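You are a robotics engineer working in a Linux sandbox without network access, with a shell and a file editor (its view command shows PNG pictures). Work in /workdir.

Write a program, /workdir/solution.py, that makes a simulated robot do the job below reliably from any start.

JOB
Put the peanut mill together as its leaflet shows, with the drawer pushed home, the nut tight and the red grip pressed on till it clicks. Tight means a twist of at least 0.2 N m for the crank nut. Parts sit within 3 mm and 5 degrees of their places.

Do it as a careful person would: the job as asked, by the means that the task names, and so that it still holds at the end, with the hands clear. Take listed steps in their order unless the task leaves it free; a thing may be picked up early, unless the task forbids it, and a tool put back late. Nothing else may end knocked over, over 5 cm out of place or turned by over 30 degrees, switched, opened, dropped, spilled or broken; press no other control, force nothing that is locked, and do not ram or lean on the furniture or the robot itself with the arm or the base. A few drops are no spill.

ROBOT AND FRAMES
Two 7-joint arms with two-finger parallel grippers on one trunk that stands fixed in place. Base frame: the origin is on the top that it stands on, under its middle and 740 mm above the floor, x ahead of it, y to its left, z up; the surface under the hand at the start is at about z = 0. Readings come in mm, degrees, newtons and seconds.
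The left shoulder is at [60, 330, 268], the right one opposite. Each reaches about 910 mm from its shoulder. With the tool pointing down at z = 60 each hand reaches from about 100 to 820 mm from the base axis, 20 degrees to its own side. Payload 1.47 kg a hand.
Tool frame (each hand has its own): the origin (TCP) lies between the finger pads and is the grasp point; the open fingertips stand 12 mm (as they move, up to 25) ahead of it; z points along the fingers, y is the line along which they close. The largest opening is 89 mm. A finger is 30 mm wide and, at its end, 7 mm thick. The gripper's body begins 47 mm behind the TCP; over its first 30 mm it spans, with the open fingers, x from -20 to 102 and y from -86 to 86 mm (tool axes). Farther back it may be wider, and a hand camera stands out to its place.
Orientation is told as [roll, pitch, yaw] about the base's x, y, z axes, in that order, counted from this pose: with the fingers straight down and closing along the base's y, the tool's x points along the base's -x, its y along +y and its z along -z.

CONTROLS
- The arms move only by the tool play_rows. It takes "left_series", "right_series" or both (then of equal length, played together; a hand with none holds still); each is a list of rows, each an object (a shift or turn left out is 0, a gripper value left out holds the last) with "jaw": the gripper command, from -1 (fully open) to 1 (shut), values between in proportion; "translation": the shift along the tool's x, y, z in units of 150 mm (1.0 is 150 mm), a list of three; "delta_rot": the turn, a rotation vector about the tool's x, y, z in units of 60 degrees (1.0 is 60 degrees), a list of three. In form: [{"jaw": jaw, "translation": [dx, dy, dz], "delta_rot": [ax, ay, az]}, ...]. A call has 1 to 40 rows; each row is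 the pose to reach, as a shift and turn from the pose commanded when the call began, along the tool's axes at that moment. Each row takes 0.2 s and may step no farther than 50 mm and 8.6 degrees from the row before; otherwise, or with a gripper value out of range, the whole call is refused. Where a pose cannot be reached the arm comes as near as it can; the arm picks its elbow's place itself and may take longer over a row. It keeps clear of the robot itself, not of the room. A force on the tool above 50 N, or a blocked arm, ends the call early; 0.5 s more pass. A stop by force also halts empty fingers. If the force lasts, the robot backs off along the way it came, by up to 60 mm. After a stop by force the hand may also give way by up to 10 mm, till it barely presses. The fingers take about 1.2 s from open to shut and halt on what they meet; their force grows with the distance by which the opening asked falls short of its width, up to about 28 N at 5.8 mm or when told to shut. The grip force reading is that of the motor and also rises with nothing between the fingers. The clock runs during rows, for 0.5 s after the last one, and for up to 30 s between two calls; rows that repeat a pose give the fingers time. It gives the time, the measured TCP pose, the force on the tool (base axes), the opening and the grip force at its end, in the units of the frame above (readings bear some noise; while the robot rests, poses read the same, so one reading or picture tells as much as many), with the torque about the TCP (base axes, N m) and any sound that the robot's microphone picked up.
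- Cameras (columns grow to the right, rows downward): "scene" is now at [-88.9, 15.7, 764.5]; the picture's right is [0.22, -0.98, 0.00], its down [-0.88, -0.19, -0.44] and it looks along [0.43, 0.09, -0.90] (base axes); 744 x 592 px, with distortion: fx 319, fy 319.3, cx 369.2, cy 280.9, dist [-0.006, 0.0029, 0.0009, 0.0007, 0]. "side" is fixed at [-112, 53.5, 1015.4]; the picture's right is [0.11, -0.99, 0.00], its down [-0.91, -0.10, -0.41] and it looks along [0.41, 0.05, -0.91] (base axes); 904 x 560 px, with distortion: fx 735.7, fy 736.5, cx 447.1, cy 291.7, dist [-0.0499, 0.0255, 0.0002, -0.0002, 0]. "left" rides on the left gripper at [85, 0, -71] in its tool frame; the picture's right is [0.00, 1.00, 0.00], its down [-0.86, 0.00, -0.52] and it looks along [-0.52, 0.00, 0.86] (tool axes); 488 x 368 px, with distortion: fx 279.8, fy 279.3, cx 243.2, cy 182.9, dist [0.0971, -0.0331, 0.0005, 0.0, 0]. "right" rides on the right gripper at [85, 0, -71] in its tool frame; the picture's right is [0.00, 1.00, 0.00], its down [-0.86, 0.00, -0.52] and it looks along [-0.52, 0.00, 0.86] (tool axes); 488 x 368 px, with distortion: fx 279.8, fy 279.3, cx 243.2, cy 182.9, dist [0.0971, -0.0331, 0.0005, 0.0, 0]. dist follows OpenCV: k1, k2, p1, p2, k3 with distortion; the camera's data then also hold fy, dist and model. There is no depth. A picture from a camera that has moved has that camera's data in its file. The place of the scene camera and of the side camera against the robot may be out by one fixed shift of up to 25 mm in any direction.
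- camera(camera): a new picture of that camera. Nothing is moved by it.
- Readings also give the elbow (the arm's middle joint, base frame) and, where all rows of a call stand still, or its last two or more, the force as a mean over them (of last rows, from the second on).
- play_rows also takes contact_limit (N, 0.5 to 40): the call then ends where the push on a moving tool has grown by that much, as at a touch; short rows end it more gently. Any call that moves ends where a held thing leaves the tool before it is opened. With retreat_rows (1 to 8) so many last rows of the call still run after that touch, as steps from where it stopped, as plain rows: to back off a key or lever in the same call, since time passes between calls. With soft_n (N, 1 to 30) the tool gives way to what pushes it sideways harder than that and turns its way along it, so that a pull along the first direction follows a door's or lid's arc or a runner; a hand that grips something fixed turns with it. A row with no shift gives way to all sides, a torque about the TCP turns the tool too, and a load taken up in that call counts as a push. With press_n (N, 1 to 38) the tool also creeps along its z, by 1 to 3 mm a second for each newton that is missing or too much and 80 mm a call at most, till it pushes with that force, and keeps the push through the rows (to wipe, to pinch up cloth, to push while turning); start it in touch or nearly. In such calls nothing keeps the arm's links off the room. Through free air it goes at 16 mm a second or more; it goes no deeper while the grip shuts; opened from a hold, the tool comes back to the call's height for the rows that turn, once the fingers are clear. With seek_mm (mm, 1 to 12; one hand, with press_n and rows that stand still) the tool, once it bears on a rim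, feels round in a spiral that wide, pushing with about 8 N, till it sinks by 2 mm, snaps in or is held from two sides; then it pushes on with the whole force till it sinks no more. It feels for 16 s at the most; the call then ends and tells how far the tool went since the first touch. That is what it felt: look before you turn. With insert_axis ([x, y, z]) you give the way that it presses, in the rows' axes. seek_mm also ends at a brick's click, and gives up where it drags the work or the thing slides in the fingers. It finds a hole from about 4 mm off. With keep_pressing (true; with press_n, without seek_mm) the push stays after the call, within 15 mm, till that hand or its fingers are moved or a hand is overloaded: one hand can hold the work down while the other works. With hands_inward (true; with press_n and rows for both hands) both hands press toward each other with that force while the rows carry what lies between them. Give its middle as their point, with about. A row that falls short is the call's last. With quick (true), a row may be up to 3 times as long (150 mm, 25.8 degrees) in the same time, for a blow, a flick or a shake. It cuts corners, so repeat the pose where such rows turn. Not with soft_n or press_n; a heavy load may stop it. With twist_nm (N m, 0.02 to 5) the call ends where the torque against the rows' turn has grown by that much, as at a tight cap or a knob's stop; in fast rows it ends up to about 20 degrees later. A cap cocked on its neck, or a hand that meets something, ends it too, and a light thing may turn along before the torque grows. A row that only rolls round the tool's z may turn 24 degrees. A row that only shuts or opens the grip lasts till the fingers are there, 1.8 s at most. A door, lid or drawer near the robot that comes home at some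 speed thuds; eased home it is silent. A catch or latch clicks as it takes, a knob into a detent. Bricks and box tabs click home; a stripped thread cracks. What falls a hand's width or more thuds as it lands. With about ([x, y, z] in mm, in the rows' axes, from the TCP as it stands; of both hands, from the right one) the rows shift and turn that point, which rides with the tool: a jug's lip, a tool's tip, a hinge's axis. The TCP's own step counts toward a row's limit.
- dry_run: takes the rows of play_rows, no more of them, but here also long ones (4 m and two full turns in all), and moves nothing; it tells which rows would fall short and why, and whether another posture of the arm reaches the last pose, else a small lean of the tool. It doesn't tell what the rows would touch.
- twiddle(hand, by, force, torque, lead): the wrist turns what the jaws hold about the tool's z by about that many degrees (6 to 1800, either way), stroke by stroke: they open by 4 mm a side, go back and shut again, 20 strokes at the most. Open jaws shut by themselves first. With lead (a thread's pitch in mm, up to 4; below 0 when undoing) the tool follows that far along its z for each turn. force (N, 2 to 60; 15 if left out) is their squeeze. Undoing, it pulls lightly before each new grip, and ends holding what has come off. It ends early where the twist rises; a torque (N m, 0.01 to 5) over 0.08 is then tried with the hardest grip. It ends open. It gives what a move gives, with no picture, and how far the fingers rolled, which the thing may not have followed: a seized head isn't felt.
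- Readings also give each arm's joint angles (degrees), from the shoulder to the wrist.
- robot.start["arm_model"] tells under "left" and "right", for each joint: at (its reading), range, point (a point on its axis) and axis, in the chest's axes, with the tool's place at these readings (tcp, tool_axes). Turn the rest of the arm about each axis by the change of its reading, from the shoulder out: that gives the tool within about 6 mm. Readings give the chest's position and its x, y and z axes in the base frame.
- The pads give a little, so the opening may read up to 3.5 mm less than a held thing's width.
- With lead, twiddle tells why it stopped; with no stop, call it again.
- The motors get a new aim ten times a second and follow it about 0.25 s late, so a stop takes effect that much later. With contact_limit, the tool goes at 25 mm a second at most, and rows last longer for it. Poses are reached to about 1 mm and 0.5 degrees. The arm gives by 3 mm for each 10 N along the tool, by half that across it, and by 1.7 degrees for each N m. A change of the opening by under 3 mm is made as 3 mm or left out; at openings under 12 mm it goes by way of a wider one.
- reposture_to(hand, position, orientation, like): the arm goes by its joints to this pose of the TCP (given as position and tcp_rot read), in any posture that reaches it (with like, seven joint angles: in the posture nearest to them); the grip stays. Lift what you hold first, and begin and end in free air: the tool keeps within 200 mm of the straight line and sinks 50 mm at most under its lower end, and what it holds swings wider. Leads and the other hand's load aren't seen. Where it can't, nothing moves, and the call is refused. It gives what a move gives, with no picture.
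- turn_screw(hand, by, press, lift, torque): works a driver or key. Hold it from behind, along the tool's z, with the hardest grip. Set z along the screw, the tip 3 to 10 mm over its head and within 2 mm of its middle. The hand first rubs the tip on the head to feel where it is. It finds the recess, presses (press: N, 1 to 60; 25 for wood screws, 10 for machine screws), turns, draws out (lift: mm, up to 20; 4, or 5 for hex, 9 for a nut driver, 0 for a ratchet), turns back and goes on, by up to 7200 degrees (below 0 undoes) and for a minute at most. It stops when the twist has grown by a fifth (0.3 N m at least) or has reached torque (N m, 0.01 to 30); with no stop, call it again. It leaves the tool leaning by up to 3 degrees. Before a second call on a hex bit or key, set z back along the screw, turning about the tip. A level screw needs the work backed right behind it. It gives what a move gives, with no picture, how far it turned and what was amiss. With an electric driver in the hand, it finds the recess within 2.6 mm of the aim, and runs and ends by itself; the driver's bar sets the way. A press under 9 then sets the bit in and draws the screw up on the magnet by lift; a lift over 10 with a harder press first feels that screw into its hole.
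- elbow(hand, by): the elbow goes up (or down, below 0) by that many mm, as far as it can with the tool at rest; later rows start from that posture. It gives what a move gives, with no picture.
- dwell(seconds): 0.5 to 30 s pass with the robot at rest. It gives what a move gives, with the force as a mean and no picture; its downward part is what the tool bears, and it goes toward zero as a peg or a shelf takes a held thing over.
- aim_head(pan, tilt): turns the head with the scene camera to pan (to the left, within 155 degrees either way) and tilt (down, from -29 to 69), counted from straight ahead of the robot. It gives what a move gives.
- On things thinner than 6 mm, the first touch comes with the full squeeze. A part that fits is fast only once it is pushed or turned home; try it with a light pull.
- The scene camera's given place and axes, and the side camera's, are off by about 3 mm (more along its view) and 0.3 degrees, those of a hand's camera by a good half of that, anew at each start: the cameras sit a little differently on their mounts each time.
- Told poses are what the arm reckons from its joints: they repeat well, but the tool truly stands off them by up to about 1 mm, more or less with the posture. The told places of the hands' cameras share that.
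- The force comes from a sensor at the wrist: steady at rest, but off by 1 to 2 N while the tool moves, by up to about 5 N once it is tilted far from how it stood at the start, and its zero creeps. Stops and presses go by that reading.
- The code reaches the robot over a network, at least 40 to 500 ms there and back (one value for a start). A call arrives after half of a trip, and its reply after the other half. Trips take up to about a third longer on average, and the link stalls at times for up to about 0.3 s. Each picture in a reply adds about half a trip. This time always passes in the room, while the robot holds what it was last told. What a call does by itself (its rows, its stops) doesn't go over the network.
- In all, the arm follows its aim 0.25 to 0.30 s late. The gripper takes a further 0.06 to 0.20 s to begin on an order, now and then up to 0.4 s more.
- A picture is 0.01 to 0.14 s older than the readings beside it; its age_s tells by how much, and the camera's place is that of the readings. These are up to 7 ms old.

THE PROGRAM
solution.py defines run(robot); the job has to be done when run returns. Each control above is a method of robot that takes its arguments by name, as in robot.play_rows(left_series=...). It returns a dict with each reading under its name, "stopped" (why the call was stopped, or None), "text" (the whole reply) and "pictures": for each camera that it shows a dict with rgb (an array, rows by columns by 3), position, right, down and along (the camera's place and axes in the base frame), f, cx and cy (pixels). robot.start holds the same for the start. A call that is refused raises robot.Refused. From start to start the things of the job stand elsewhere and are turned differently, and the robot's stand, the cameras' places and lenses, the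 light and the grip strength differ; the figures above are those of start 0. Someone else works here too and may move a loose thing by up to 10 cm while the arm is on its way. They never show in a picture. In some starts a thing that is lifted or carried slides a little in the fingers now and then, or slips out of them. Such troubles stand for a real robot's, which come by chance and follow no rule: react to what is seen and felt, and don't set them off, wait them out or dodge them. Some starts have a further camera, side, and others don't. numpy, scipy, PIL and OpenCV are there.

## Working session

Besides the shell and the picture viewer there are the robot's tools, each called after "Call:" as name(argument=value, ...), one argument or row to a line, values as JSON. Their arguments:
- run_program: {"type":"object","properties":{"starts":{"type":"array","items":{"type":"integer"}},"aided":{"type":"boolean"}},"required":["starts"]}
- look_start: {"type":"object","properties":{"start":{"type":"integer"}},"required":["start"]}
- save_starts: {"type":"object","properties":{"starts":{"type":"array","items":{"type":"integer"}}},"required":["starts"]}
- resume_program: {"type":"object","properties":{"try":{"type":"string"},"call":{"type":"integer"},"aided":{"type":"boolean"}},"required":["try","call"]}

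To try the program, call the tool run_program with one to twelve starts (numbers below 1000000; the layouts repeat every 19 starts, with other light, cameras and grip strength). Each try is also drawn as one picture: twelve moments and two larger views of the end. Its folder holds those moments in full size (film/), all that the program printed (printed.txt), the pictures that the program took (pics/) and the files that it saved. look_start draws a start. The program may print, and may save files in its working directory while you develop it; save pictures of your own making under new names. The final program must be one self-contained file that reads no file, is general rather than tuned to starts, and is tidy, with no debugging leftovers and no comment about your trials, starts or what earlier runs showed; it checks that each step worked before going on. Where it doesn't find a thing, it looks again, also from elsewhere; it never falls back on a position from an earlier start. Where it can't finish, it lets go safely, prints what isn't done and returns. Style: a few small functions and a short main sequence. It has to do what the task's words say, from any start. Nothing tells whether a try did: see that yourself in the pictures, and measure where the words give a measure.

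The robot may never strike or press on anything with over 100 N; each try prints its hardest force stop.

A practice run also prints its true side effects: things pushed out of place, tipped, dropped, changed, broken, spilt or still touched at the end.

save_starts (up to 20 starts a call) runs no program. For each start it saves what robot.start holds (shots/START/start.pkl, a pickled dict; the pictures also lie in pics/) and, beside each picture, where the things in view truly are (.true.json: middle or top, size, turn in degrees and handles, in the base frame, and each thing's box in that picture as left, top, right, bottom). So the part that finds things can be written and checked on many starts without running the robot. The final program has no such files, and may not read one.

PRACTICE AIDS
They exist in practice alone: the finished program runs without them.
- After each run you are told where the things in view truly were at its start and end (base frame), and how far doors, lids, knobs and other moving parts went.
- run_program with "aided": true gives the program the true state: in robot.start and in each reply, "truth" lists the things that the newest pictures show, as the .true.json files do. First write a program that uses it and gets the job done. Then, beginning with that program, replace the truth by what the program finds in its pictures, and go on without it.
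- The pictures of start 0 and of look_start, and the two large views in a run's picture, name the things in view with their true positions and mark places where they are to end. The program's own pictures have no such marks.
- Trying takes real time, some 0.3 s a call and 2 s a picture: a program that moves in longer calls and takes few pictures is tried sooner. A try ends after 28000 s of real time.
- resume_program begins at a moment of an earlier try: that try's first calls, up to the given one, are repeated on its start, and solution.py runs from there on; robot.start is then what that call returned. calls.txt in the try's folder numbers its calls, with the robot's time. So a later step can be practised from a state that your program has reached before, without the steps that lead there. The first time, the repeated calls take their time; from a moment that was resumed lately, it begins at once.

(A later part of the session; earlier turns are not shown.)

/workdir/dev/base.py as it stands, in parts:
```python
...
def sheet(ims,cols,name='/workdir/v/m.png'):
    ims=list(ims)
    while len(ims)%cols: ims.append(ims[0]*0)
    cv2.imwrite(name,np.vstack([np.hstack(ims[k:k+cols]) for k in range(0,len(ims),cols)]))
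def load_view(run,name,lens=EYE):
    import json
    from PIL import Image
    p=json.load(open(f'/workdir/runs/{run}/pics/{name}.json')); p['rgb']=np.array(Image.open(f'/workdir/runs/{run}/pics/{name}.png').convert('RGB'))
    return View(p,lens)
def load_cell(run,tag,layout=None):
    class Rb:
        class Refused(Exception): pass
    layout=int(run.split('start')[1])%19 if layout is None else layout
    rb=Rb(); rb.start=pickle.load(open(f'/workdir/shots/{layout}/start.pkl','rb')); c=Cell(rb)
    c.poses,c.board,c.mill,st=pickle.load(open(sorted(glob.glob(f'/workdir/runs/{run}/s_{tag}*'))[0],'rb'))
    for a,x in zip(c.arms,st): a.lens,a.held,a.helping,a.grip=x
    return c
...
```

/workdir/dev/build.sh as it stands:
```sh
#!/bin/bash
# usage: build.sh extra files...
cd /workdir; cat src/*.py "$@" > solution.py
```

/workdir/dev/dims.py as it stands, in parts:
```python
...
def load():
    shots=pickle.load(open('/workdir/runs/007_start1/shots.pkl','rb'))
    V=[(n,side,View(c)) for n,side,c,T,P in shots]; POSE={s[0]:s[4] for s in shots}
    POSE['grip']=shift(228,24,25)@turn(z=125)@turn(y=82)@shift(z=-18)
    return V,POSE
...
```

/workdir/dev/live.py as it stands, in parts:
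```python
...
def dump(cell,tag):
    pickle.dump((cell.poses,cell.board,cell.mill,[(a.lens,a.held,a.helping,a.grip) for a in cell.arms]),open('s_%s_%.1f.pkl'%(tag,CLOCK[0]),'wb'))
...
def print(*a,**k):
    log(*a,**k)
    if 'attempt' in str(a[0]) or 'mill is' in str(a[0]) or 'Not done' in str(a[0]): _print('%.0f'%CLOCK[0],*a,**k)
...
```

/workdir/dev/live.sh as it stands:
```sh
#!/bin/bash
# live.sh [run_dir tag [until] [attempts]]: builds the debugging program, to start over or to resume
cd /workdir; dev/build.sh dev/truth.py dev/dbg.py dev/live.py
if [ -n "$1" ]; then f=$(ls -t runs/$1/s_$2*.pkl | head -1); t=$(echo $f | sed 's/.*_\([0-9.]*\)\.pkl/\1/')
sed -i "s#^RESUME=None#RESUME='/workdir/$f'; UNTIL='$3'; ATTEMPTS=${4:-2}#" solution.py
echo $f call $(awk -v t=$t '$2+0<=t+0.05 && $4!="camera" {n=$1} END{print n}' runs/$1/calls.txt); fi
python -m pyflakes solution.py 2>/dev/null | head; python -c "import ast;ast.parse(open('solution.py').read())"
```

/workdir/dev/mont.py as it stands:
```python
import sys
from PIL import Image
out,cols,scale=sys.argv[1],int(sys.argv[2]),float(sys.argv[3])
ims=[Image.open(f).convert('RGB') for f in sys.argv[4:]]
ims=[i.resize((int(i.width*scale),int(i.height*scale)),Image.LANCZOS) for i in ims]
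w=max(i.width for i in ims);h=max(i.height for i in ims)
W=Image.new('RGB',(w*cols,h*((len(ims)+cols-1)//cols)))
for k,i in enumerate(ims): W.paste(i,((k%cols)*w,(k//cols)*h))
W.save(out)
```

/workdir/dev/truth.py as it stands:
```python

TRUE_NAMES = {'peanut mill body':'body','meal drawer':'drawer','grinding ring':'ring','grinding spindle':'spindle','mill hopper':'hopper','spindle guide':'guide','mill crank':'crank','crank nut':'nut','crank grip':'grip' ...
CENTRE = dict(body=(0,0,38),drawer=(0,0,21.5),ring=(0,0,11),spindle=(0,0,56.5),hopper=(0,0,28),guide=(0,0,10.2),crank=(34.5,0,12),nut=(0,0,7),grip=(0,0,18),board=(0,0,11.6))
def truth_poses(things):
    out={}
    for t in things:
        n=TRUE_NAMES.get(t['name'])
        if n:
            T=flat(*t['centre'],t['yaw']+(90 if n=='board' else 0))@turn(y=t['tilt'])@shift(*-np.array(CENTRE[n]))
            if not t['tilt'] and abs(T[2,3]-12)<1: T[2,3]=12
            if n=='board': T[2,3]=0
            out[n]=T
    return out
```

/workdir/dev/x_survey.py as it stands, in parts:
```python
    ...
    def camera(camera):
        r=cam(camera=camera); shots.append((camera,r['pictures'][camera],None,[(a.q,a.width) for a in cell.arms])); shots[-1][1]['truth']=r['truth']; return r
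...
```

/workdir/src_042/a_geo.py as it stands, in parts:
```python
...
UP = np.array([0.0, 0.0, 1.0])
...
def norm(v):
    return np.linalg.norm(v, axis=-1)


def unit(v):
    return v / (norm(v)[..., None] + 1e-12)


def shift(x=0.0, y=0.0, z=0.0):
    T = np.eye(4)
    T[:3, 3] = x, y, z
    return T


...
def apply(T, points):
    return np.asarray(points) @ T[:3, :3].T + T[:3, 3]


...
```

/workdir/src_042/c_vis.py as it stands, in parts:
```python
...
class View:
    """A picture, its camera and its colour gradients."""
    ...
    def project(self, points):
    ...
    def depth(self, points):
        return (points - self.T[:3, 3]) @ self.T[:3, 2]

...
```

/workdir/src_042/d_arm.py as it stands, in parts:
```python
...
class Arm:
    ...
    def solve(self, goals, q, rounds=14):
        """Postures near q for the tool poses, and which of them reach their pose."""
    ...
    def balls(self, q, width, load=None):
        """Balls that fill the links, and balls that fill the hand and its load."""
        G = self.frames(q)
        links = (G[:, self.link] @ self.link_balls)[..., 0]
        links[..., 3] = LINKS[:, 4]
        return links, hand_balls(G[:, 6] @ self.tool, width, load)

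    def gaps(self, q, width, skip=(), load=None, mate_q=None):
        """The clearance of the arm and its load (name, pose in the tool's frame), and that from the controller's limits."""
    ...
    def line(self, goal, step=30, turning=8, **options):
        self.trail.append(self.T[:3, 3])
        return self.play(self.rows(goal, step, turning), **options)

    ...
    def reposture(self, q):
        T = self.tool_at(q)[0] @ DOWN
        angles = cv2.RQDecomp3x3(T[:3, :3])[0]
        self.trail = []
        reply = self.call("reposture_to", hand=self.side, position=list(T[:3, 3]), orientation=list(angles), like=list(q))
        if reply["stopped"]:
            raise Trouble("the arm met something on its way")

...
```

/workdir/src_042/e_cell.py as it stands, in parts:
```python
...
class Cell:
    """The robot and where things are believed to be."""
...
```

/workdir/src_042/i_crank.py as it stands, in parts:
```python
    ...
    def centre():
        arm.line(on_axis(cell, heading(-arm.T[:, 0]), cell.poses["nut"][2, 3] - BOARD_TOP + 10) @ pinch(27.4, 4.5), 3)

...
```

View /workdir/v/m.png

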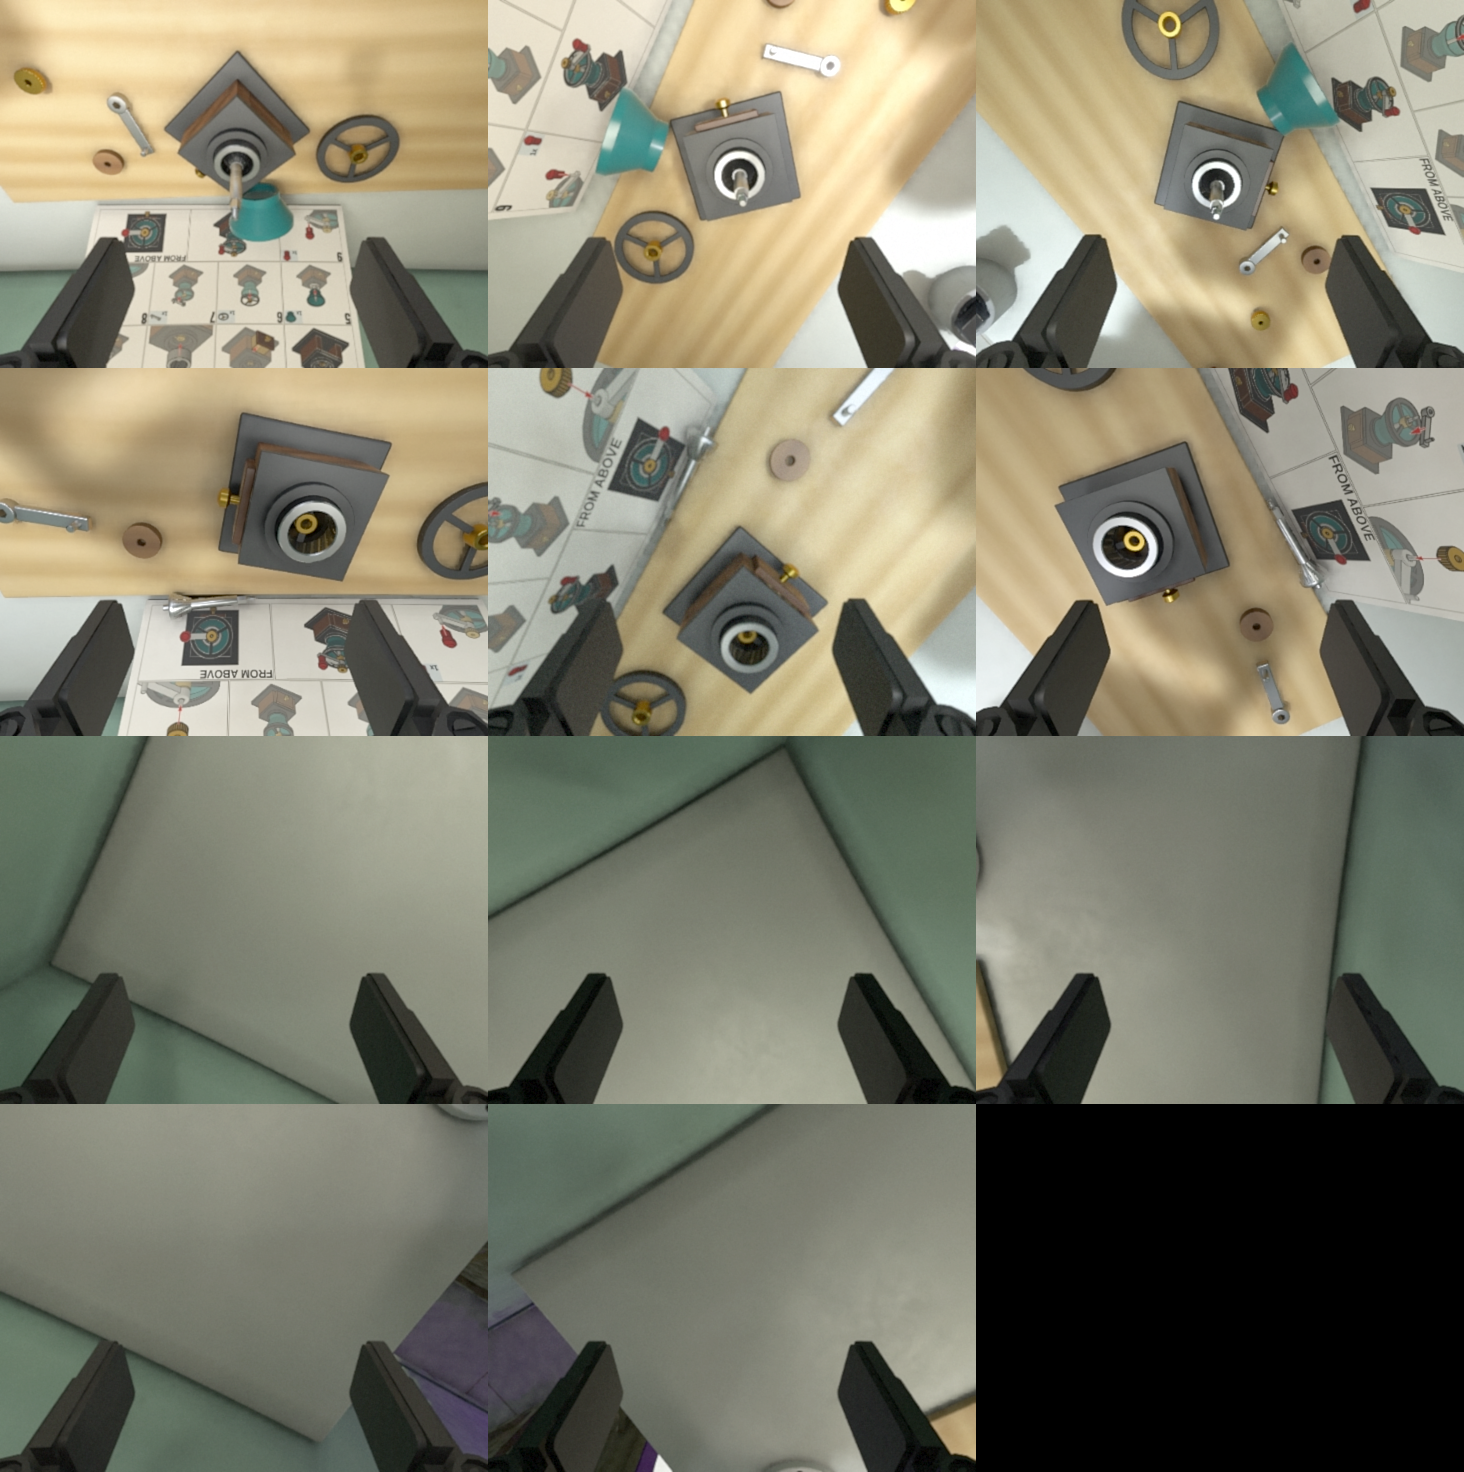

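```bash
cd /workdir/dev; cat > /tmp/a.py <<'E'
import sys,json; sys.path.insert(0,'/workdir/dev')
from base import *
import os
for i in sorted(map(int,os.listdir('/workdir/shots'))):
    th={}
    for f in glob.glob(f'/workdir/shots/{i}/pics/*.true.json'):
        for t in json.load(open(f))['things']: th[t['name']]=t
    g=lambda n:{k:v for k,v in th.get(n,{}).items() if k not in('name','box')}
    print(i,g('peanut mill leaflet'),g('peanut mill board'),g('new year tray board').get('middle'))
E
python /tmp/a.py | cut -c1-330; tail -20 ../runs/042_start90/log.txt | cut -c1-200
```

```text
0 {'centre': [643.0, 82.0, 133.0], 'size': [420.0, 193.0, 265.0], 'yaw': -90.0, 'tilt': 0, 'foot_top_z': [0.0, 265.0]} {'centre': [351.0, 65.0, 12.0], 'size': [760.0, 340.0, 23.0], 'yaw': -91.0, 'tilt': 0, 'foot_top_z': [0.0, 23.0]} None
1 {'centre': [646.0, 62.0, 133.0], 'size': [420.0, 193.0, 265.0], 'yaw': -90.0, 'tilt': 0, 'foot_top_z': [0.0, 265.0]} {'centre': [342.0, 31.0, 12.0], 'size': [760.0, 340.0, 23.0], 'yaw': -93.0, 'tilt': 0, 'foot_top_z': [0.0, 23.0]} None
2 {'centre': [643.0, -14.0, 133.0], 'size': [420.0, 193.0, 265.0], 'yaw': -90.0, 'tilt': 0, 'foot_top_z': [0.0, 265.0]} {'centre': [370.0, 0.0, 12.0], 'size': [760.0, 340.0, 23.0], 'yaw': -90.0, 'tilt': 0, 'foot_top_z': [0.0, 23.0]} None
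3 {} {'centre': [370.0, 0.0, 12.0], 'size': [760.0, 340.0, 23.0], 'yaw': -90.0, 'tilt': 0, 'foot_top_z': [0.0, 23.0]} None
4 {'centre': [596.0, 56.0, 133.0], 'size': [420.0, 193.0, 265.0], 'yaw': -90.0, 'tilt': 0, 'foot_top_z': [0.0, 265.0]} {'centre': [320.0, 0.0, 12.0], 'size': [760.0, 340.0, 23.0], 'yaw': -90.0, 'tilt': 0, 'foot_top_z': [0.0, 23.0]} None
5 {'centre': [642.0, 100.0, 133.0], 'size': [420.0, 193.0, 265.0], 'yaw': -90.0, 'tilt': 0, 'foot_top_z': [0.0, 265.0]} {'centre': [346.0, 118.0, 12.0], 'size': [760.0, 340.0, 23.0], 'yaw': -88.0, 'tilt': 0, 'foot_top_z': [0.0, 23.0]} None
6 {} {'centre': [361.0, 3.0, 12.0], 'size': [760.0, 340.0, 23.0], 'yaw': -91.0, 'tilt': 0, 'foot_top_z': [0.0, 23.0]} None
7 {'centre': [642.0, 50.0, 133.0], 'size': [420.0, 193.0, 265.0], 'yaw': -90.0, 'tilt': 0, 'foot_top_z': [0.0, 265.0]} {'centre': [362.0, 44.0, 12.0], 'size': [760.0, 340.0, 23.0], 'yaw': -90.0, 'tilt': 0, 'foot_top_z': [0.0, 23.0]} None
8 {'centre': [642.0, 0.0, 133.0], 'size': [420.0, 193.0, 265.0], 'yaw': -90.0, 'tilt': 0, 'foot_top_z': [0.0, 265.0]} {'centre': [366.0, 5.0, 12.0], 'size': [760.0, 340.0, 23.0], 'yaw': -90.0, 'tilt': 0, 'foot_top_z': [0.0, 23.0]} None
9 {'centre': [642.0, 0.0, 133.0], 'size': [420.0, 193.0, 265.0], 'yaw': -90.0, 'tilt': 0, 'foot_top_z': [0.0, 265.0]} {'centre': [370.0, 0.0, 12.0], 'size': [760.0, 340.0, 23.0], 'yaw': -90.0, 'tilt': 0, 'foot_top_z': [0.0, 23.0]} None
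10 {'centre': [592.0, 0.0, 133.0], 'size': [420.0, 193.0, 265.0], 'yaw': -90.0, 'tilt': 0, 'foot_top_z': [0.0, 265.0]} {'centre': [320.0, 0.0, 12.0], 'size': [760.0, 340.0, 23.0], 'yaw': -90.0, 'tilt': 0, 'foot_top_z': [0.0, 23.0]} None
11 {'centre': [642.0, 0.0, 133.0], 'size': [420.0, 193.0, 265.0], 'yaw': -90.0, 'tilt': 0, 'foot_top_z': [0.0, 265.0]} {'centre': [370.0, 0.0, 12.0], 'size': [760.0, 340.0, 23.0], 'yaw': -90.0, 'tilt': 0, 'foot_top_z': [0.0, 23.0]} None
12 {'centre': [642.0, 0.0, 133.0], 'size': [420.0, 193.0, 265.0], 'yaw': -90.0, 'tilt': 0, 'foot_top_z': [0.0, 265.0]} {'centre': [370.0, 0.0, 12.0], 'size': [760.0, 340.0, 23.0], 'yaw': -90.0, 'tilt': 0, 'foot_top_z': [0.0, 23.0]} None
13 {'centre': [647.0, -4.0, 133.0], 'size': [420.0, 193.0, 265.0], 'yaw': -91.0, 'tilt': 0, 'foot_top_z': [0.0, 265.0]} {'centre': [370.0, 0.0, 12.0], 'size': [760.0, 340.0, 23.0], 'yaw': -90.0, 'tilt': 0, 'foot_top_z': [0.0, 23.0]} None
14 {} {'centre': [353.0, -4.0, 12.0], 'size': [760.0, 340.0, 23.0], 'yaw': -88.0, 'tilt': 0, 'foot_top_z': [0.0, 23.0]} None
15 {'centre': [642.0, -50.0, 133.0], 'size': [420.0, 193.0, 265.0], 'yaw': -90.0, 'tilt': 0, 'foot_top_z': [0.0, 265.0]} {'centre': [370.0, -50.0, 12.0], 'size': [760.0, 340.0, 23.0], 'yaw': -90.0, 'tilt': 0, 'foot_top_z': [0.0, 23.0]} None
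16 {'centre': [592.0, 50.0, 133.0], 'size': [420.0, 193.0, 265.0], 'yaw': -90.0, 'tilt': 0, 'foot_top_z': [0.0, 265.0]} {'centre': [311.0, 70.0, 12.0], 'size': [760.0, 340.0, 23.0], 'yaw': -90.0, 'tilt': 0, 'foot_top_z': [0.0, 23.0]} None
17 {'centre': [592.0, 50.0, 133.0], 'size': [420.0, 193.0, 265.0], 'yaw': -90.0, 'tilt': 0, 'foot_top_z': [0.0, 265.0]} {'centre': [320.0, 50.0, 12.0], 'size': [760.0, 340.0, 23.0], 'yaw': -90.0, 'tilt': 0, 'foot_top_z': [0.0, 23.0]} None
18 {} {'centre': [370.0, 0.0, 12.0], 'size': [760.0, 340.0, 23.0], 'yaw': -90.0, 'tilt': 0, 'foot_top_z': [0.0, 23.0]} None
2670  -> False False
2670 look_round hopper [130 620   0]
2688 search hopper 0.06
2688  -> False False
2688 hopper, attempt 8: the hopper is nowhere to be seen
2703   confirm body 0.49 [ 0.2  0.  -0. ]
2703 survey
2756 search hopper 0.17
2756 look_round hopper
2798 search hopper 0.18
2798  -> True [ 75.65 325.15  57.56] tilt 178.2 yaw -180.0
2798 search guide 0.45
2798 search crank 0.43
2798 search stand 0.39
2798 search grip 0.33
2798 search nut 0.56
2798 clear_round hopper
2798 hopper, attempt 9: no hand can take the hopper in a way that suits its place
2798 DONE hopper False real 3746
2837 Not done: hopper, guide, crank, nut, grip
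```

```bash
cd /workdir; cat dev/x_survey.py | head -30; ls runs | head -50; ls v | head -50
```

```text
def run(robot):
    cell=Cell(robot); shots=[]
    for a in cell.arms: a.calibrate(robot.start['pictures'][a.side])
    for a in cell.arms: a.line(shift(-20,0,235-a.T[2,3])@a.T)
    cam=robot.camera
    def camera(camera):
        r=cam(camera=camera); shots.append((camera,r['pictures'][camera],None,[(a.q,a.width) for a in cell.arms])); shots[-1][1]['truth']=r['truth']; return r
    class W:
        def __getattr__(s,k): return camera if k=='camera' else getattr(robot,k)
    cell.robot=W(); t=time.time()
    for s in (1,-1):
        for x,y,yaw in ((290,100,0),(290,330,20),(420,330,170),(420,100,180),(170,60,150),(170,260,None)):
            v=cell.look_at(np.array([x,s*y,12]),None if yaw is None else s*yaw,distance=320)
            a=cell.arms[shots[-1][0]=='right']; print(a.side[0]+'%.0f/%.0f'%(heading(-a.T[:,0]),tilt_of(a.T@DOWN)),end=' ')
    print(round(time.time()-t))
    pickle.dump((robot.start,shots),open('shots.pkl','wb'))
002_start0
003_start0
004_start1
005_start0
006_start0
007_start1
008_start0
008_start12
008_start13
008_start14
008_start15
008_start16
008_start17
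008_start2
008_start3
008_start4
008_start5
008_start8
009_start9
010_start9
011_start9
012_start9
013_start9
014_start9
015_start9
016_start9
017_start9
018_start19
018_start20
018_start21
018_start22
018_start23
018_start24
018_start25
018_start26
018_start27
018_start28
019_start28
020_start28
021_start28
022_start19
023_start21
023_start22
023_start23
023_start26
023_start27
023_start28
023_start31
023_start32
023_start35
a.txt
b.txt
det0.pkl
det12.pkl
det13.pkl
det14.pkl
det15.pkl
det16.pkl
det17.pkl
det19.pkl
det2.pkl
det21.pkl
det22.pkl
det23.pkl
det26.pkl
det27.pkl
det28.pkl
det3.pkl
det31.pkl
det32.pkl
det35.pkl
det37.pkl
det4.pkl
det5.pkl
det8.pkl
l0.png
l1.png
l2.png
l3.png
l4.png
l5.png
l6.png
l7.png
m.jpg
m.png
m2.png
s.png
side0.png
side12.png
side16.png
side4.png
side8.png
```

```bash
cd /workdir; cat > dev/x_room.py <<'E'
def run(robot):
    cell=Cell(robot)
    for a in cell.arms: a.line(shift(-20,0,235-a.T[2,3])@a.T)
    for pan,tilt in (55,15),(110,15),(0,5),(-60,15),(-120,25):
        robot.aim_head(pan=pan,tilt=tilt); robot.camera(camera='scene')
E
dev/build.sh dev/x_room.py
```

```text
(no output)
```

Call:
run_program(
  starts=[90,84,92],
  aided=true,
)

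```text
start 90: the program ran to its end; ended at 13 s after 12 calls; force stops 0; side effects: none; picture: runs/043_start90/film.png
truly, at the start (base frame, mm): peanut mill body middle [395.0, -13.0, 50.0], turned 44.0 degrees; meal drawer middle [201.0, -60.0, 34.0], turned 168.0 degrees; grinding ring middle [260.0, -221.0, 23.0], turned 90.0 degrees; grinding spindle middle [488.0, -282.0, 69.0], turned -124.0 degrees; mill hopper middle [467.0, 303.0, 40.0], turned 79.0 degrees; spindle guide middle [432.0, 155.0, 22.0], turned -88.0 degrees; mill crank middle [392.0, -151.0, 24.0], turned 17.0 degrees; crank nut middle [334.0, -249.0, 19.0], turned -31.0 degrees; crank grip middle [226.0, -307.0, 25.0], turned -80.0 degrees; peanut mill board middle [353.0, -3.0, 12.0], turned -88.0 degrees; peanut mill leaflet middle [645.0, -45.0, 133.0], turned -90.0 degrees; new year tray board middle [560.0, -153.0, 626.0], turned -90.0 degrees
truly, at the end (base frame, mm): peanut mill body middle [395.0, -13.0, 50.0], turned 44.0 degrees; meal drawer middle [201.0, -60.0, 34.0], turned 168.0 degrees; grinding ring middle [260.0, -221.0, 23.0], turned 90.0 degrees; grinding spindle middle [488.0, -282.0, 69.0], turned -124.0 degrees; mill hopper middle [467.0, 303.0, 40.0], turned 79.0 degrees; spindle guide middle [432.0, 155.0, 22.0], turned -88.0 degrees; mill crank middle [392.0, -151.0, 24.0], turned 17.0 degrees; crank nut middle [334.0, -249.0, 19.0], turned -31.0 degrees; crank grip middle [226.0, -307.0, 25.0], turned -80.0 degrees; peanut mill board middle [353.0, -3.0, 12.0], turned -88.0 degrees; peanut mill leaflet middle [645.0, -45.0, 133.0], turned -90.0 degrees; new year tray board middle [560.0, -153.0, 626.0], turned -90.0 degrees

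start 84: the program ran to its end; ended at 13 s after 12 calls; force stops 0; side effects: none; picture: runs/043_start84/film.png
truly, at the start (base frame, mm): peanut mill body middle [412.0, -31.0, 50.0], turned -11.0 degrees; meal drawer middle [307.0, 238.0, 34.0], turned 146.0 degrees; grinding ring middle [176.0, 81.0, 18.0], turned 90.0 degrees; grinding spindle middle [511.0, -119.0, 22.0], turned 136.0 degrees; mill hopper middle [485.0, 317.0, 40.0], turned 100.0 degrees; spindle guide middle [451.0, 160.0, 22.0], turned -90.0 degrees; mill crank middle [429.0, -291.0, 24.0], turned 79.0 degrees; crank nut middle [318.0, -336.0, 19.0], turned -147.0 degrees; crank grip middle [117.0, -218.0, 13.0], turned -43.0 degrees; peanut mill board middle [366.0, 5.0, 12.0], turned -90.0 degrees; new year tray board middle [560.0, -153.0, 626.0], turned -90.0 degrees; peanut mill leaflet middle [642.0, 1.0, 133.0], turned -90.0 degrees; new year tray middle [580.0, -135.0, 643.0], turned -90.0 degrees
truly, at the end (base frame, mm): peanut mill body middle [412.0, -31.0, 50.0], turned -11.0 degrees; meal drawer middle [307.0, 238.0, 34.0], turned 146.0 degrees; grinding ring middle [176.0, 81.0, 18.0], turned 90.0 degrees; grinding spindle middle [511.0, -119.0, 22.0], turned 136.0 degrees; mill hopper middle [485.0, 317.0, 40.0], turned 100.0 degrees; spindle guide middle [451.0, 160.0, 22.0], turned -90.0 degrees; mill crank middle [429.0, -291.0, 24.0], turned 79.0 degrees; crank nut middle [318.0, -336.0, 19.0], turned -147.0 degrees; crank grip middle [117.0, -218.0, 13.0], turned -43.0 degrees; peanut mill board middle [366.0, 5.0, 12.0], turned -90.0 degrees; peanut mill leaflet middle [642.0, 1.0, 133.0], turned -90.0 degrees; new year tray board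 middle [560.0, -153.0, 626.0], turned -90.0 degrees

start 92: the program ran to its end; ended at 14 s after 12 calls; force stops 0; side effects: none; picture: runs/043_start92/film.png
truly, at the start (base frame, mm): peanut mill body middle [301.0, 70.0, 50.0], turned -90.0 degrees; meal drawer middle [146.0, -64.0, 34.0], turned 10.0 degrees; grinding ring middle [136.0, -177.0, 21.0], turned -103.0 degrees; grinding spindle middle [342.0, -44.0, 69.0], turned 88.0 degrees; mill hopper middle [347.0, 371.0, 40.0], turned -7.0 degrees; spindle guide middle [223.0, 359.0, 22.0], turned -1.0 degrees; mill crank middle [321.0, -127.0, 24.0], turned -114.0 degrees; crank nut middle [381.0, -163.0, 19.0], turned 168.0 degrees; crank grip middle [195.0, 41.0, 25.0], turned 175.0 degrees; peanut mill leaflet middle [592.0, 50.0, 133.0], turned -90.0 degrees; peanut mill board middle [311.0, 70.0, 12.0], turned -90.0 degrees; lid finial middle [390.0, 67.0, 647.0], turned -90.0 degrees; new year tray board middle [510.0, -103.0, 626.0], turned -90.0 degrees; new year tray middle [530.0, -85.0, 643.0], turned -90.0 degrees; window lid middle [540.0, 162.0, 661.0], turned -90.0 degrees; roast peanut dish middle [402.0, -259.0, 649.0], turned -90.0 degrees
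truly, at the end (base frame, mm): peanut mill body middle [301.0, 70.0, 50.0], turned -90.0 degrees; meal drawer middle [146.0, -64.0, 34.0], turned 10.0 degrees; grinding ring middle [136.0, -177.0, 21.0], turned -103.0 degrees; grinding spindle middle [342.0, -44.0, 69.0], turned 88.0 degrees; mill hopper middle [347.0, 371.0, 40.0], turned -7.0 degrees; spindle guide middle [223.0, 359.0, 22.0], turned -1.0 degrees; mill crank middle [321.0, -127.0, 24.0], turned -114.0 degrees; crank nut middle [381.0, -163.0, 19.0], turned 168.0 degrees; crank grip middle [195.0, 41.0, 25.0], turned 175.0 degrees; peanut mill board middle [311.0, 70.0, 12.0], turned -90.0 degrees; peanut mill leaflet middle [592.0, 50.0, 133.0], turned -90.0 degrees; new year tray board middle [510.0, -103.0, 626.0], turned -90.0 degrees; new year tray middle [530.0, -85.0, 643.0], turned -90.0 degrees; lid finial middle [390.0, 67.0, 647.0], turned -90.0 degrees; roast peanut dish middle [402.0, -259.0, 649.0], turned -90.0 degrees
```

```bash
cd /workdir; dev/live.sh; ls runs/043_start90/pics; python dev/mont.py v/m.png 3 0.7 $(for s in 90 84 92; do ls runs/043_start$s/pics/*scene.png | grep -v 000_ | head -3; done)
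```

```text
000_left.json
000_left.png
000_right.json
000_right.png
000_scene.json
000_scene.png
000_side.json
000_side.png
004_scene.json
004_scene.png
006_scene.json
006_scene.png
008_scene.json
008_scene.png
010_scene.json
010_scene.png
012_scene.json
012_scene.png
```

View /workdir/v/m.png

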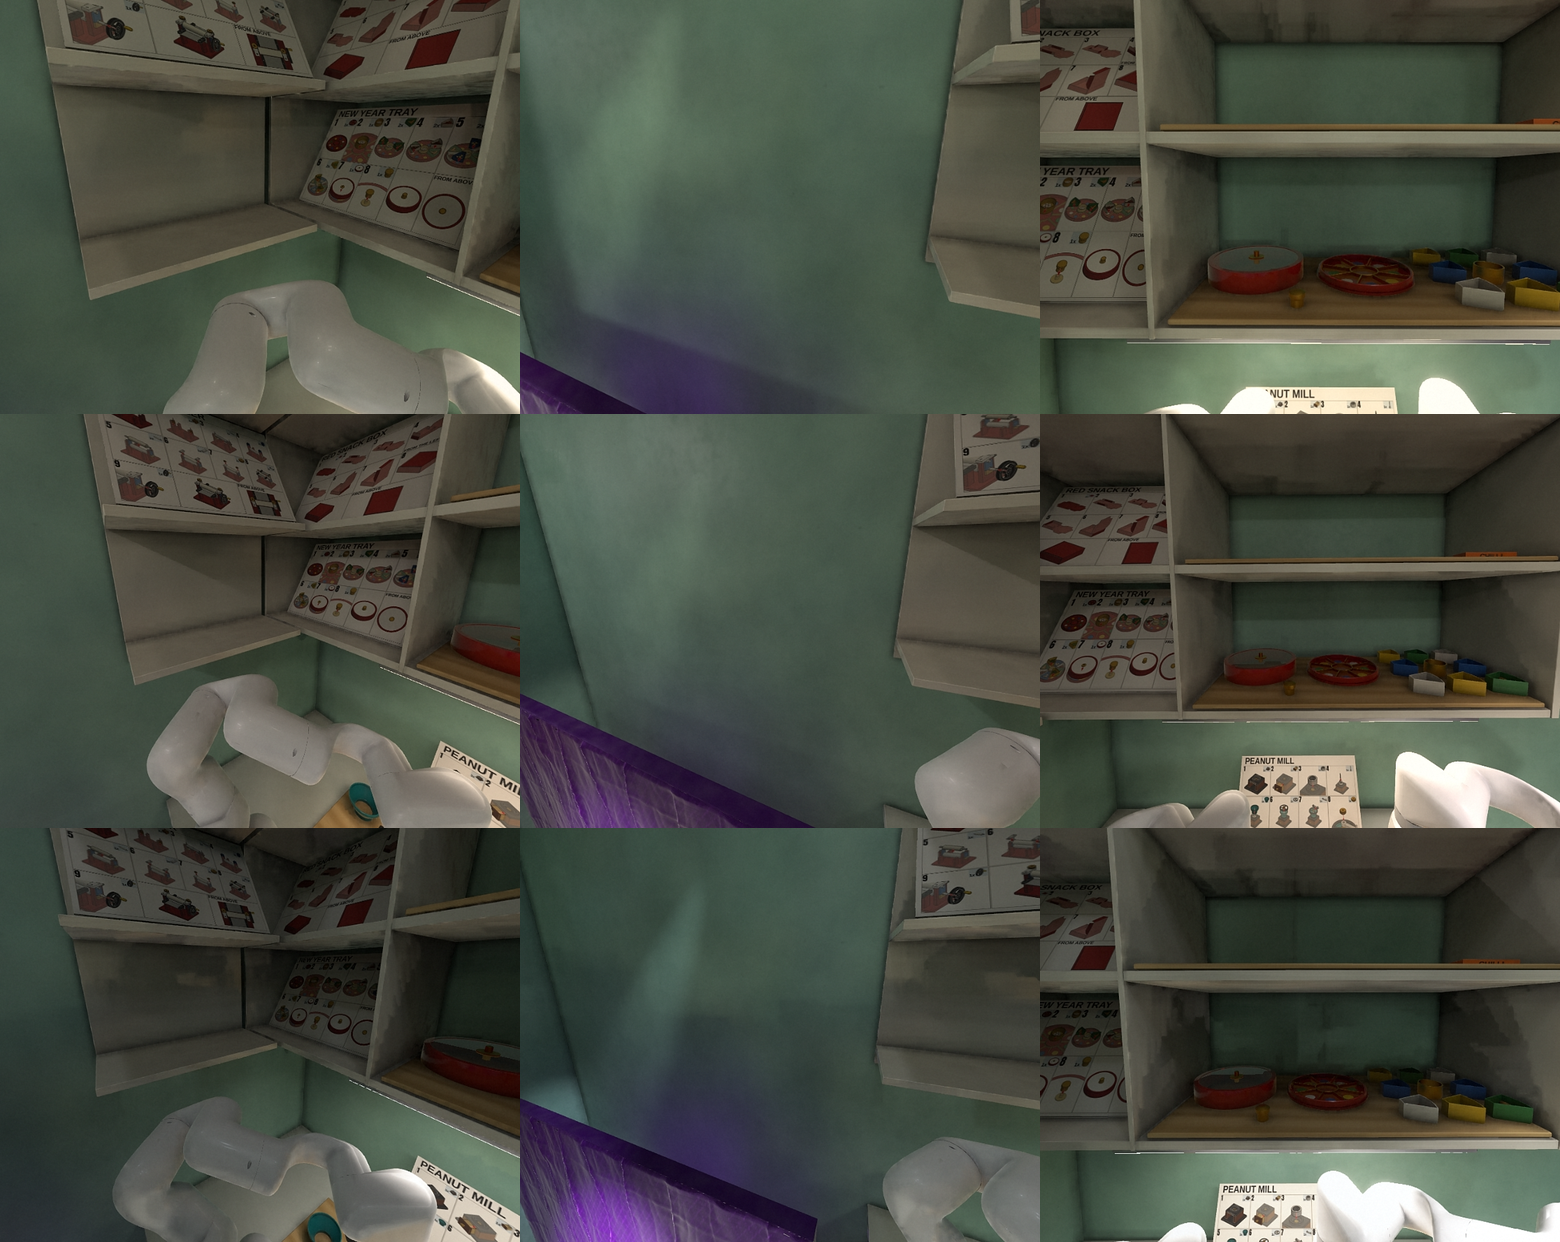

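```bash
cd /workdir/dev; cat > /tmp/a.py <<'E'
import sys,json; sys.path.insert(0,'/workdir/dev')
from base import *
def ray(run,f,uv,off=(0,0,0)):
    v=load_view(run,f); K=np.array([[v.f[0],0,v.centre[0]],[0,v.f[1],v.centre[1]],[0,0,1]])
    p=cv2.undistortPoints(np.array([[uv]],float),K,np.array(v.dist,float))[0,0]
    return v.T[:3,3]+off,unit(v.T[:3,:3]@(*p,1))
def tri(rays):
    A=sum(np.eye(3)-np.outer(d,d) for o,d in rays); b=sum((np.eye(3)-np.outer(d,d))@o for o,d in rays); x=np.linalg.solve(A,b)
    return x.round(),[round(norm(np.cross(x-o,d)),1) for o,d in rays]
s=lambda u,v,row:(u/.7,(v-414*row)/.7)
for name,pts in dict(near=((90,298),(135,684),(98,1095)),far=((317,230),(302,637),(278,1048)),cab=((459,283),(403,673),(370,1083))).items():
    R=[ray('043_start%d'%n,'004_scene',s(*p,k),off) for k,(n,p,off) in enumerate(zip((90,84,92),pts,((0,0,0),(0,0,0),(50,-50,0))))]
    print(name,tri(R),[o.round() for o,d in R])
    for z in 560,590: print('   at z',z,[(o+d*(z-o[2])/d[2]).round() for o,d in R])
E
python /tmp/a.py
```

```text
near (array([-84., 505., 621.]), [np.float64(8.6), np.float64(3.8), np.float64(5.2)]) [array([-93.,  96., 851.]), array([-92.,  96., 851.]), array([-42.,  46., 852.])]
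   at z 560 [array([-92., 603., 560.]), array([-78., 614., 560.]), array([-91., 635., 560.])]
   at z 590 [array([-92., 551., 590.]), array([-79., 560., 590.]), array([-86., 574., 590.])]
far (array([325., 478., 631.]), [np.float64(0.7), np.float64(3.6), np.float64(4.1)]) [array([-93.,  96., 851.]), array([-92.,  96., 851.]), array([-42.,  46., 852.])]
   at z 560 [array([458., 599., 560.]), array([449., 593., 560.]), array([453., 628., 560.])]
   at z 590 [array([401., 547., 590.]), array([393., 542., 590.]), array([402., 568., 590.])]
cab (array([322., 221., 644.]), [np.float64(7.0), np.float64(6.8), np.float64(5.8)]) [array([-93.,  96., 851.]), array([-92.,  96., 851.]), array([-42.,  46., 852.])]
   at z 560 [array([481., 260., 560.]), array([481., 278., 560.]), array([486., 298., 560.])]
   at z 590 [array([422., 243., 590.]), array([422., 260., 590.]), array([432., 272., 590.])]
```

```bash
cd /workdir/dev; cat > /tmp/a.py <<'E'
import sys,json; sys.path.insert(0,'/workdir/dev')
from base import *
for f in glob.glob('/workdir/shots/8/pics/*.true.json'):
    for t in json.load(open(f))['things']:
        if 'tray board' in t['name']: print(t)
run='043_start90'; c=load_cell('042_start90','body'); ims=[]
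for f in '004_scene','008_scene':
    v=load_view(run,f); im=(255*(v.rgb[:,:,::-1]/255)**.6).astype(np.uint8).copy()
    for a,b,col in (((-450,520,590),(0,520,590),(0,0,255)),((0,520,590),(0,-500,590),(0,0,255)),((-450,760,590),(365,760,590),(255,0,0)),((365,760,0),(365,760,900),(255,0,0))):
        P=apply(c.board,np.linspace(a,b,80)); P=P[v.depth(P)>50]
        for p in v.project(P): cv2.circle(im,tuple(p.round().astype(int)),1,col,-1)
    a=c.arms[0]; q=a.solve((shift(-20,0,235-a.T[2,3])@a.T)[None],a.q[None])[0]; l,h=a.balls(q,88); print(q.round())
    for b in l[0]:
        d=v.depth(b[:3])
        if d>100: cv2.circle(im,tuple(v.project(b[:3]).round().astype(int)),int(v.f[0]*b[3]/d),(0,255,0),1)
    ims.append(im)
sheet(ims,2)
a=c.arms[0]
for s in np.linspace(0,1,6):
    q=np.array([-25,-20,0,145,0,55,120.])*(1-s)+s*np.array([-34,11,0,115,7,47,141]); print(q.round(),a.gaps(q[None],88)[0].round(),a.balls(q[None],88)[0][0,9:12].round().tolist())
E
python /tmp/a.py
```

```text
{'name': 'new year tray board', 'centre': [560.0, -153.0, 626.0], 'size': [760.0, 340.0, 12.0], 'yaw': -90.0, 'tilt': 0, 'foot_top_z': [620.0, 632.0], 'box': [141, -5, 345, 461]}
{'name': 'new year tray board', 'centre': [560.0, -153.0, 626.0], 'size': [760.0, 340.0, 12.0], 'yaw': -90.0, 'tilt': 0, 'foot_top_z': [620.0, 632.0], 'box': [347, -34, 767, -17]}
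{'name': 'new year tray board', 'centre': [560.0, -153.0, 626.0], 'size': [760.0, 340.0, 12.0], 'yaw': -90.0, 'tilt': 0, 'foot_top_z': [620.0, 632.0]}
{'name': 'new year tray board', 'centre': [560.0, -153.0, 626.0], 'size': [760.0, 340.0, 12.0], 'yaw': -90.0, 'tilt': 0, 'foot_top_z': [620.0, 632.0]}
[[  50.  -28.   -2.  142.   -1.   66. -132.]]
[[  50.  -28.   -2.  142.   -1.   66. -132.]]
[-25. -20.   0. 145.   0.  55. 120.] [75.] [[-0.0, 340.0, 562.0, 52.0], [84.0, 341.0, 590.0, 55.0], [129.0, 362.0, 555.0, 55.0]]
[-27. -14.   0. 139.   1.  53. 124.] [60.] [[28.0, 353.0, 565.0, 52.0], [112.0, 356.0, 593.0, 55.0], [156.0, 378.0, 558.0, 55.0]]
[-29.  -8.   0. 133.   3.  52. 128.] [44.] [[55.0, 367.0, 566.0, 52.0], [140.0, 373.0, 593.0, 55.0], [183.0, 397.0, 558.0, 55.0]]
[-30.  -1.   0. 127.   4.  50. 133.] [36.] [[82.0, 383.0, 562.0, 52.0], [166.0, 392.0, 590.0, 55.0], [208.0, 417.0, 555.0, 55.0]]
[-32.   5.   0. 121.   6.  49. 137.] [21.] [[107.0, 401.0, 556.0, 52.0], [191.0, 412.0, 583.0, 55.0], [232.0, 438.0, 548.0, 55.0]]
[-34.  11.   0. 115.   7.  47. 141.] [10.] [[130.0, 419.0, 546.0, 52.0], [214.0, 433.0, 572.0, 55.0], [254.0, 461.0, 537.0, 55.0]]
```

View /workdir/v/m.png

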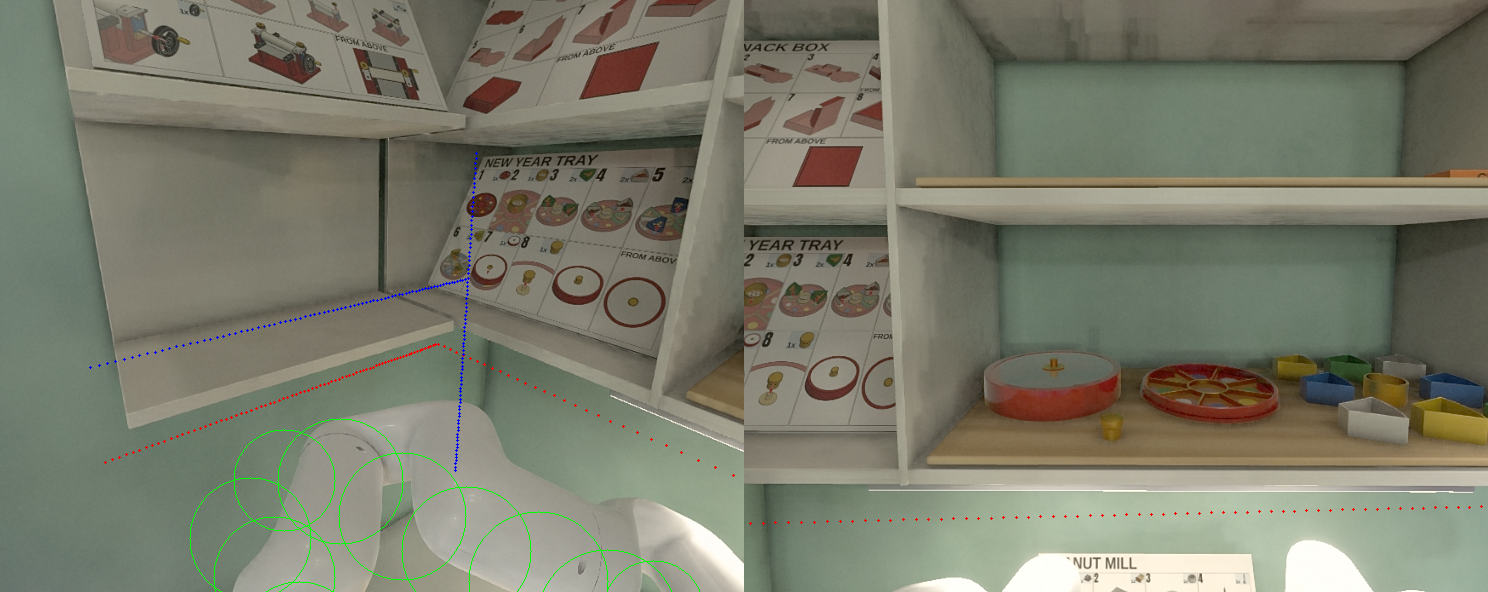

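```bash
cd /workdir; cat > dev/x_room.py <<'E'
import pickle
def run(robot):
    cell=Cell(robot); out=[]; L,R=cell.arms
    for a in cell.arms: a.line(shift(-20,0,235-a.T[2,3])@a.T)
    for a,pan,q in (L,55,L.rest),(L,55,[-28,-10,0,135,3,52,0]),(L,40,[20,0,0,130,0,60,0]),(L,40,[20,10,-40,130,0,60,0]),(R,-55,R.rest),(R,-40,[20,0,0,130,0,60,0]):
        a.reposture(np.array(q,float)); robot.aim_head(pan=pan,tilt=35); r=robot.camera(camera='scene'); out.append((a.side,a.q,r['pictures']['scene'])); print(a.q)
    pickle.dump(out,open('arm.pkl','wb'))
E
dev/build.sh dev/x_room.py
```

```text
(no output)
```

Call:
run_program(
  starts=[90],
  aided=true,
)

```text
start 90: the program ran to its end; ended at 29 s after 20 calls; force stops 0; side effects: none; picture: runs/044_start90/film.png
truly, at the start (base frame, mm): peanut mill body middle [395.0, -13.0, 50.0], turned 44.0 degrees; meal drawer middle [201.0, -60.0, 34.0], turned 168.0 degrees; grinding ring middle [260.0, -221.0, 23.0], turned 90.0 degrees; grinding spindle middle [488.0, -282.0, 69.0], turned -124.0 degrees; mill hopper middle [467.0, 303.0, 40.0], turned 79.0 degrees; spindle guide middle [432.0, 155.0, 22.0], turned -88.0 degrees; mill crank middle [392.0, -151.0, 24.0], turned 17.0 degrees; crank nut middle [334.0, -249.0, 19.0], turned -31.0 degrees; crank grip middle [226.0, -307.0, 25.0], turned -80.0 degrees; peanut mill board middle [353.0, -3.0, 12.0], turned -88.0 degrees; peanut mill leaflet middle [645.0, -45.0, 133.0], turned -90.0 degrees; new year tray board middle [560.0, -153.0, 626.0], turned -90.0 degrees
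truly, at the end (base frame, mm): peanut mill body middle [395.0, -13.0, 50.0], turned 44.0 degrees; meal drawer middle [201.0, -60.0, 34.0], turned 168.0 degrees; grinding ring middle [260.0, -221.0, 23.0], turned 90.0 degrees; grinding spindle middle [488.0, -282.0, 69.0], turned -124.0 degrees; mill hopper middle [467.0, 303.0, 40.0], turned 79.0 degrees; spindle guide middle [432.0, 155.0, 22.0], turned -88.0 degrees; mill crank middle [392.0, -151.0, 24.0], turned 17.0 degrees; crank nut middle [334.0, -249.0, 19.0], turned -31.0 degrees; crank grip middle [226.0, -307.0, 25.0], turned -80.0 degrees; peanut mill board middle [353.0, -3.0, 12.0], turned -88.0 degrees; peanut mill leaflet middle [645.0, -45.0, 133.0], turned -90.0 degrees
[-23.1 -20.1  -1.8 145.1  -0.9  54.8   1. ]
[-23.8 -10.   -4.1 134.9   2.1  52.1   1. ]
[ 1.000e+00 -1.000e-01  1.910e+01  1.301e+02  0.000e+00  5.990e+01
  5.000e-01]
[ 20.   10.  -40.1 130.    0.3  60.   -0.2]
[-45.4 -20.2   0.2 145.4   0.4  54.6  -0.2]
[1.41e+01 1.00e-01 5.80e+00 1.30e+02 0.00e+00 6.01e+01 2.00e-01]
```

```bash
cd /workdir; dev/live.sh; cd dev; cat > /tmp/a.py <<'E'
import sys,json; sys.path.insert(0,'/workdir/dev')
from base import *
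c=load_cell('042_start90','body'); ims=[]
for side,q,p in pickle.load(open('/workdir/runs/044_start90/arm.pkl','rb')):
    v=View(p); im=(255*(v.rgb[:,:,::-1]/255)**.6).astype(np.uint8).copy()
    a=c.arms[side=='right']; l,h=a.balls(q[None],88)
    for k,b in enumerate(l[0]):
        d=v.depth(b[:3])
        if d>100:
            u=unit(b[:3]-v.T[:3,3]); e=unit(np.cross(u,UP)); f=np.cross(u,e); t=np.linspace(0,6.28,40)[:,None]
            cv2.polylines(im,[v.project(b[:3]+b[3]*(np.cos(t)*e+np.sin(t)*f)).round().astype(np.int32)],True,(0,0,255) if k>=8 else (0,200,0),1)
    ims.append(im[100:])
sheet(ims,2)
E
python /tmp/a.py
```

```text
(no output)
```

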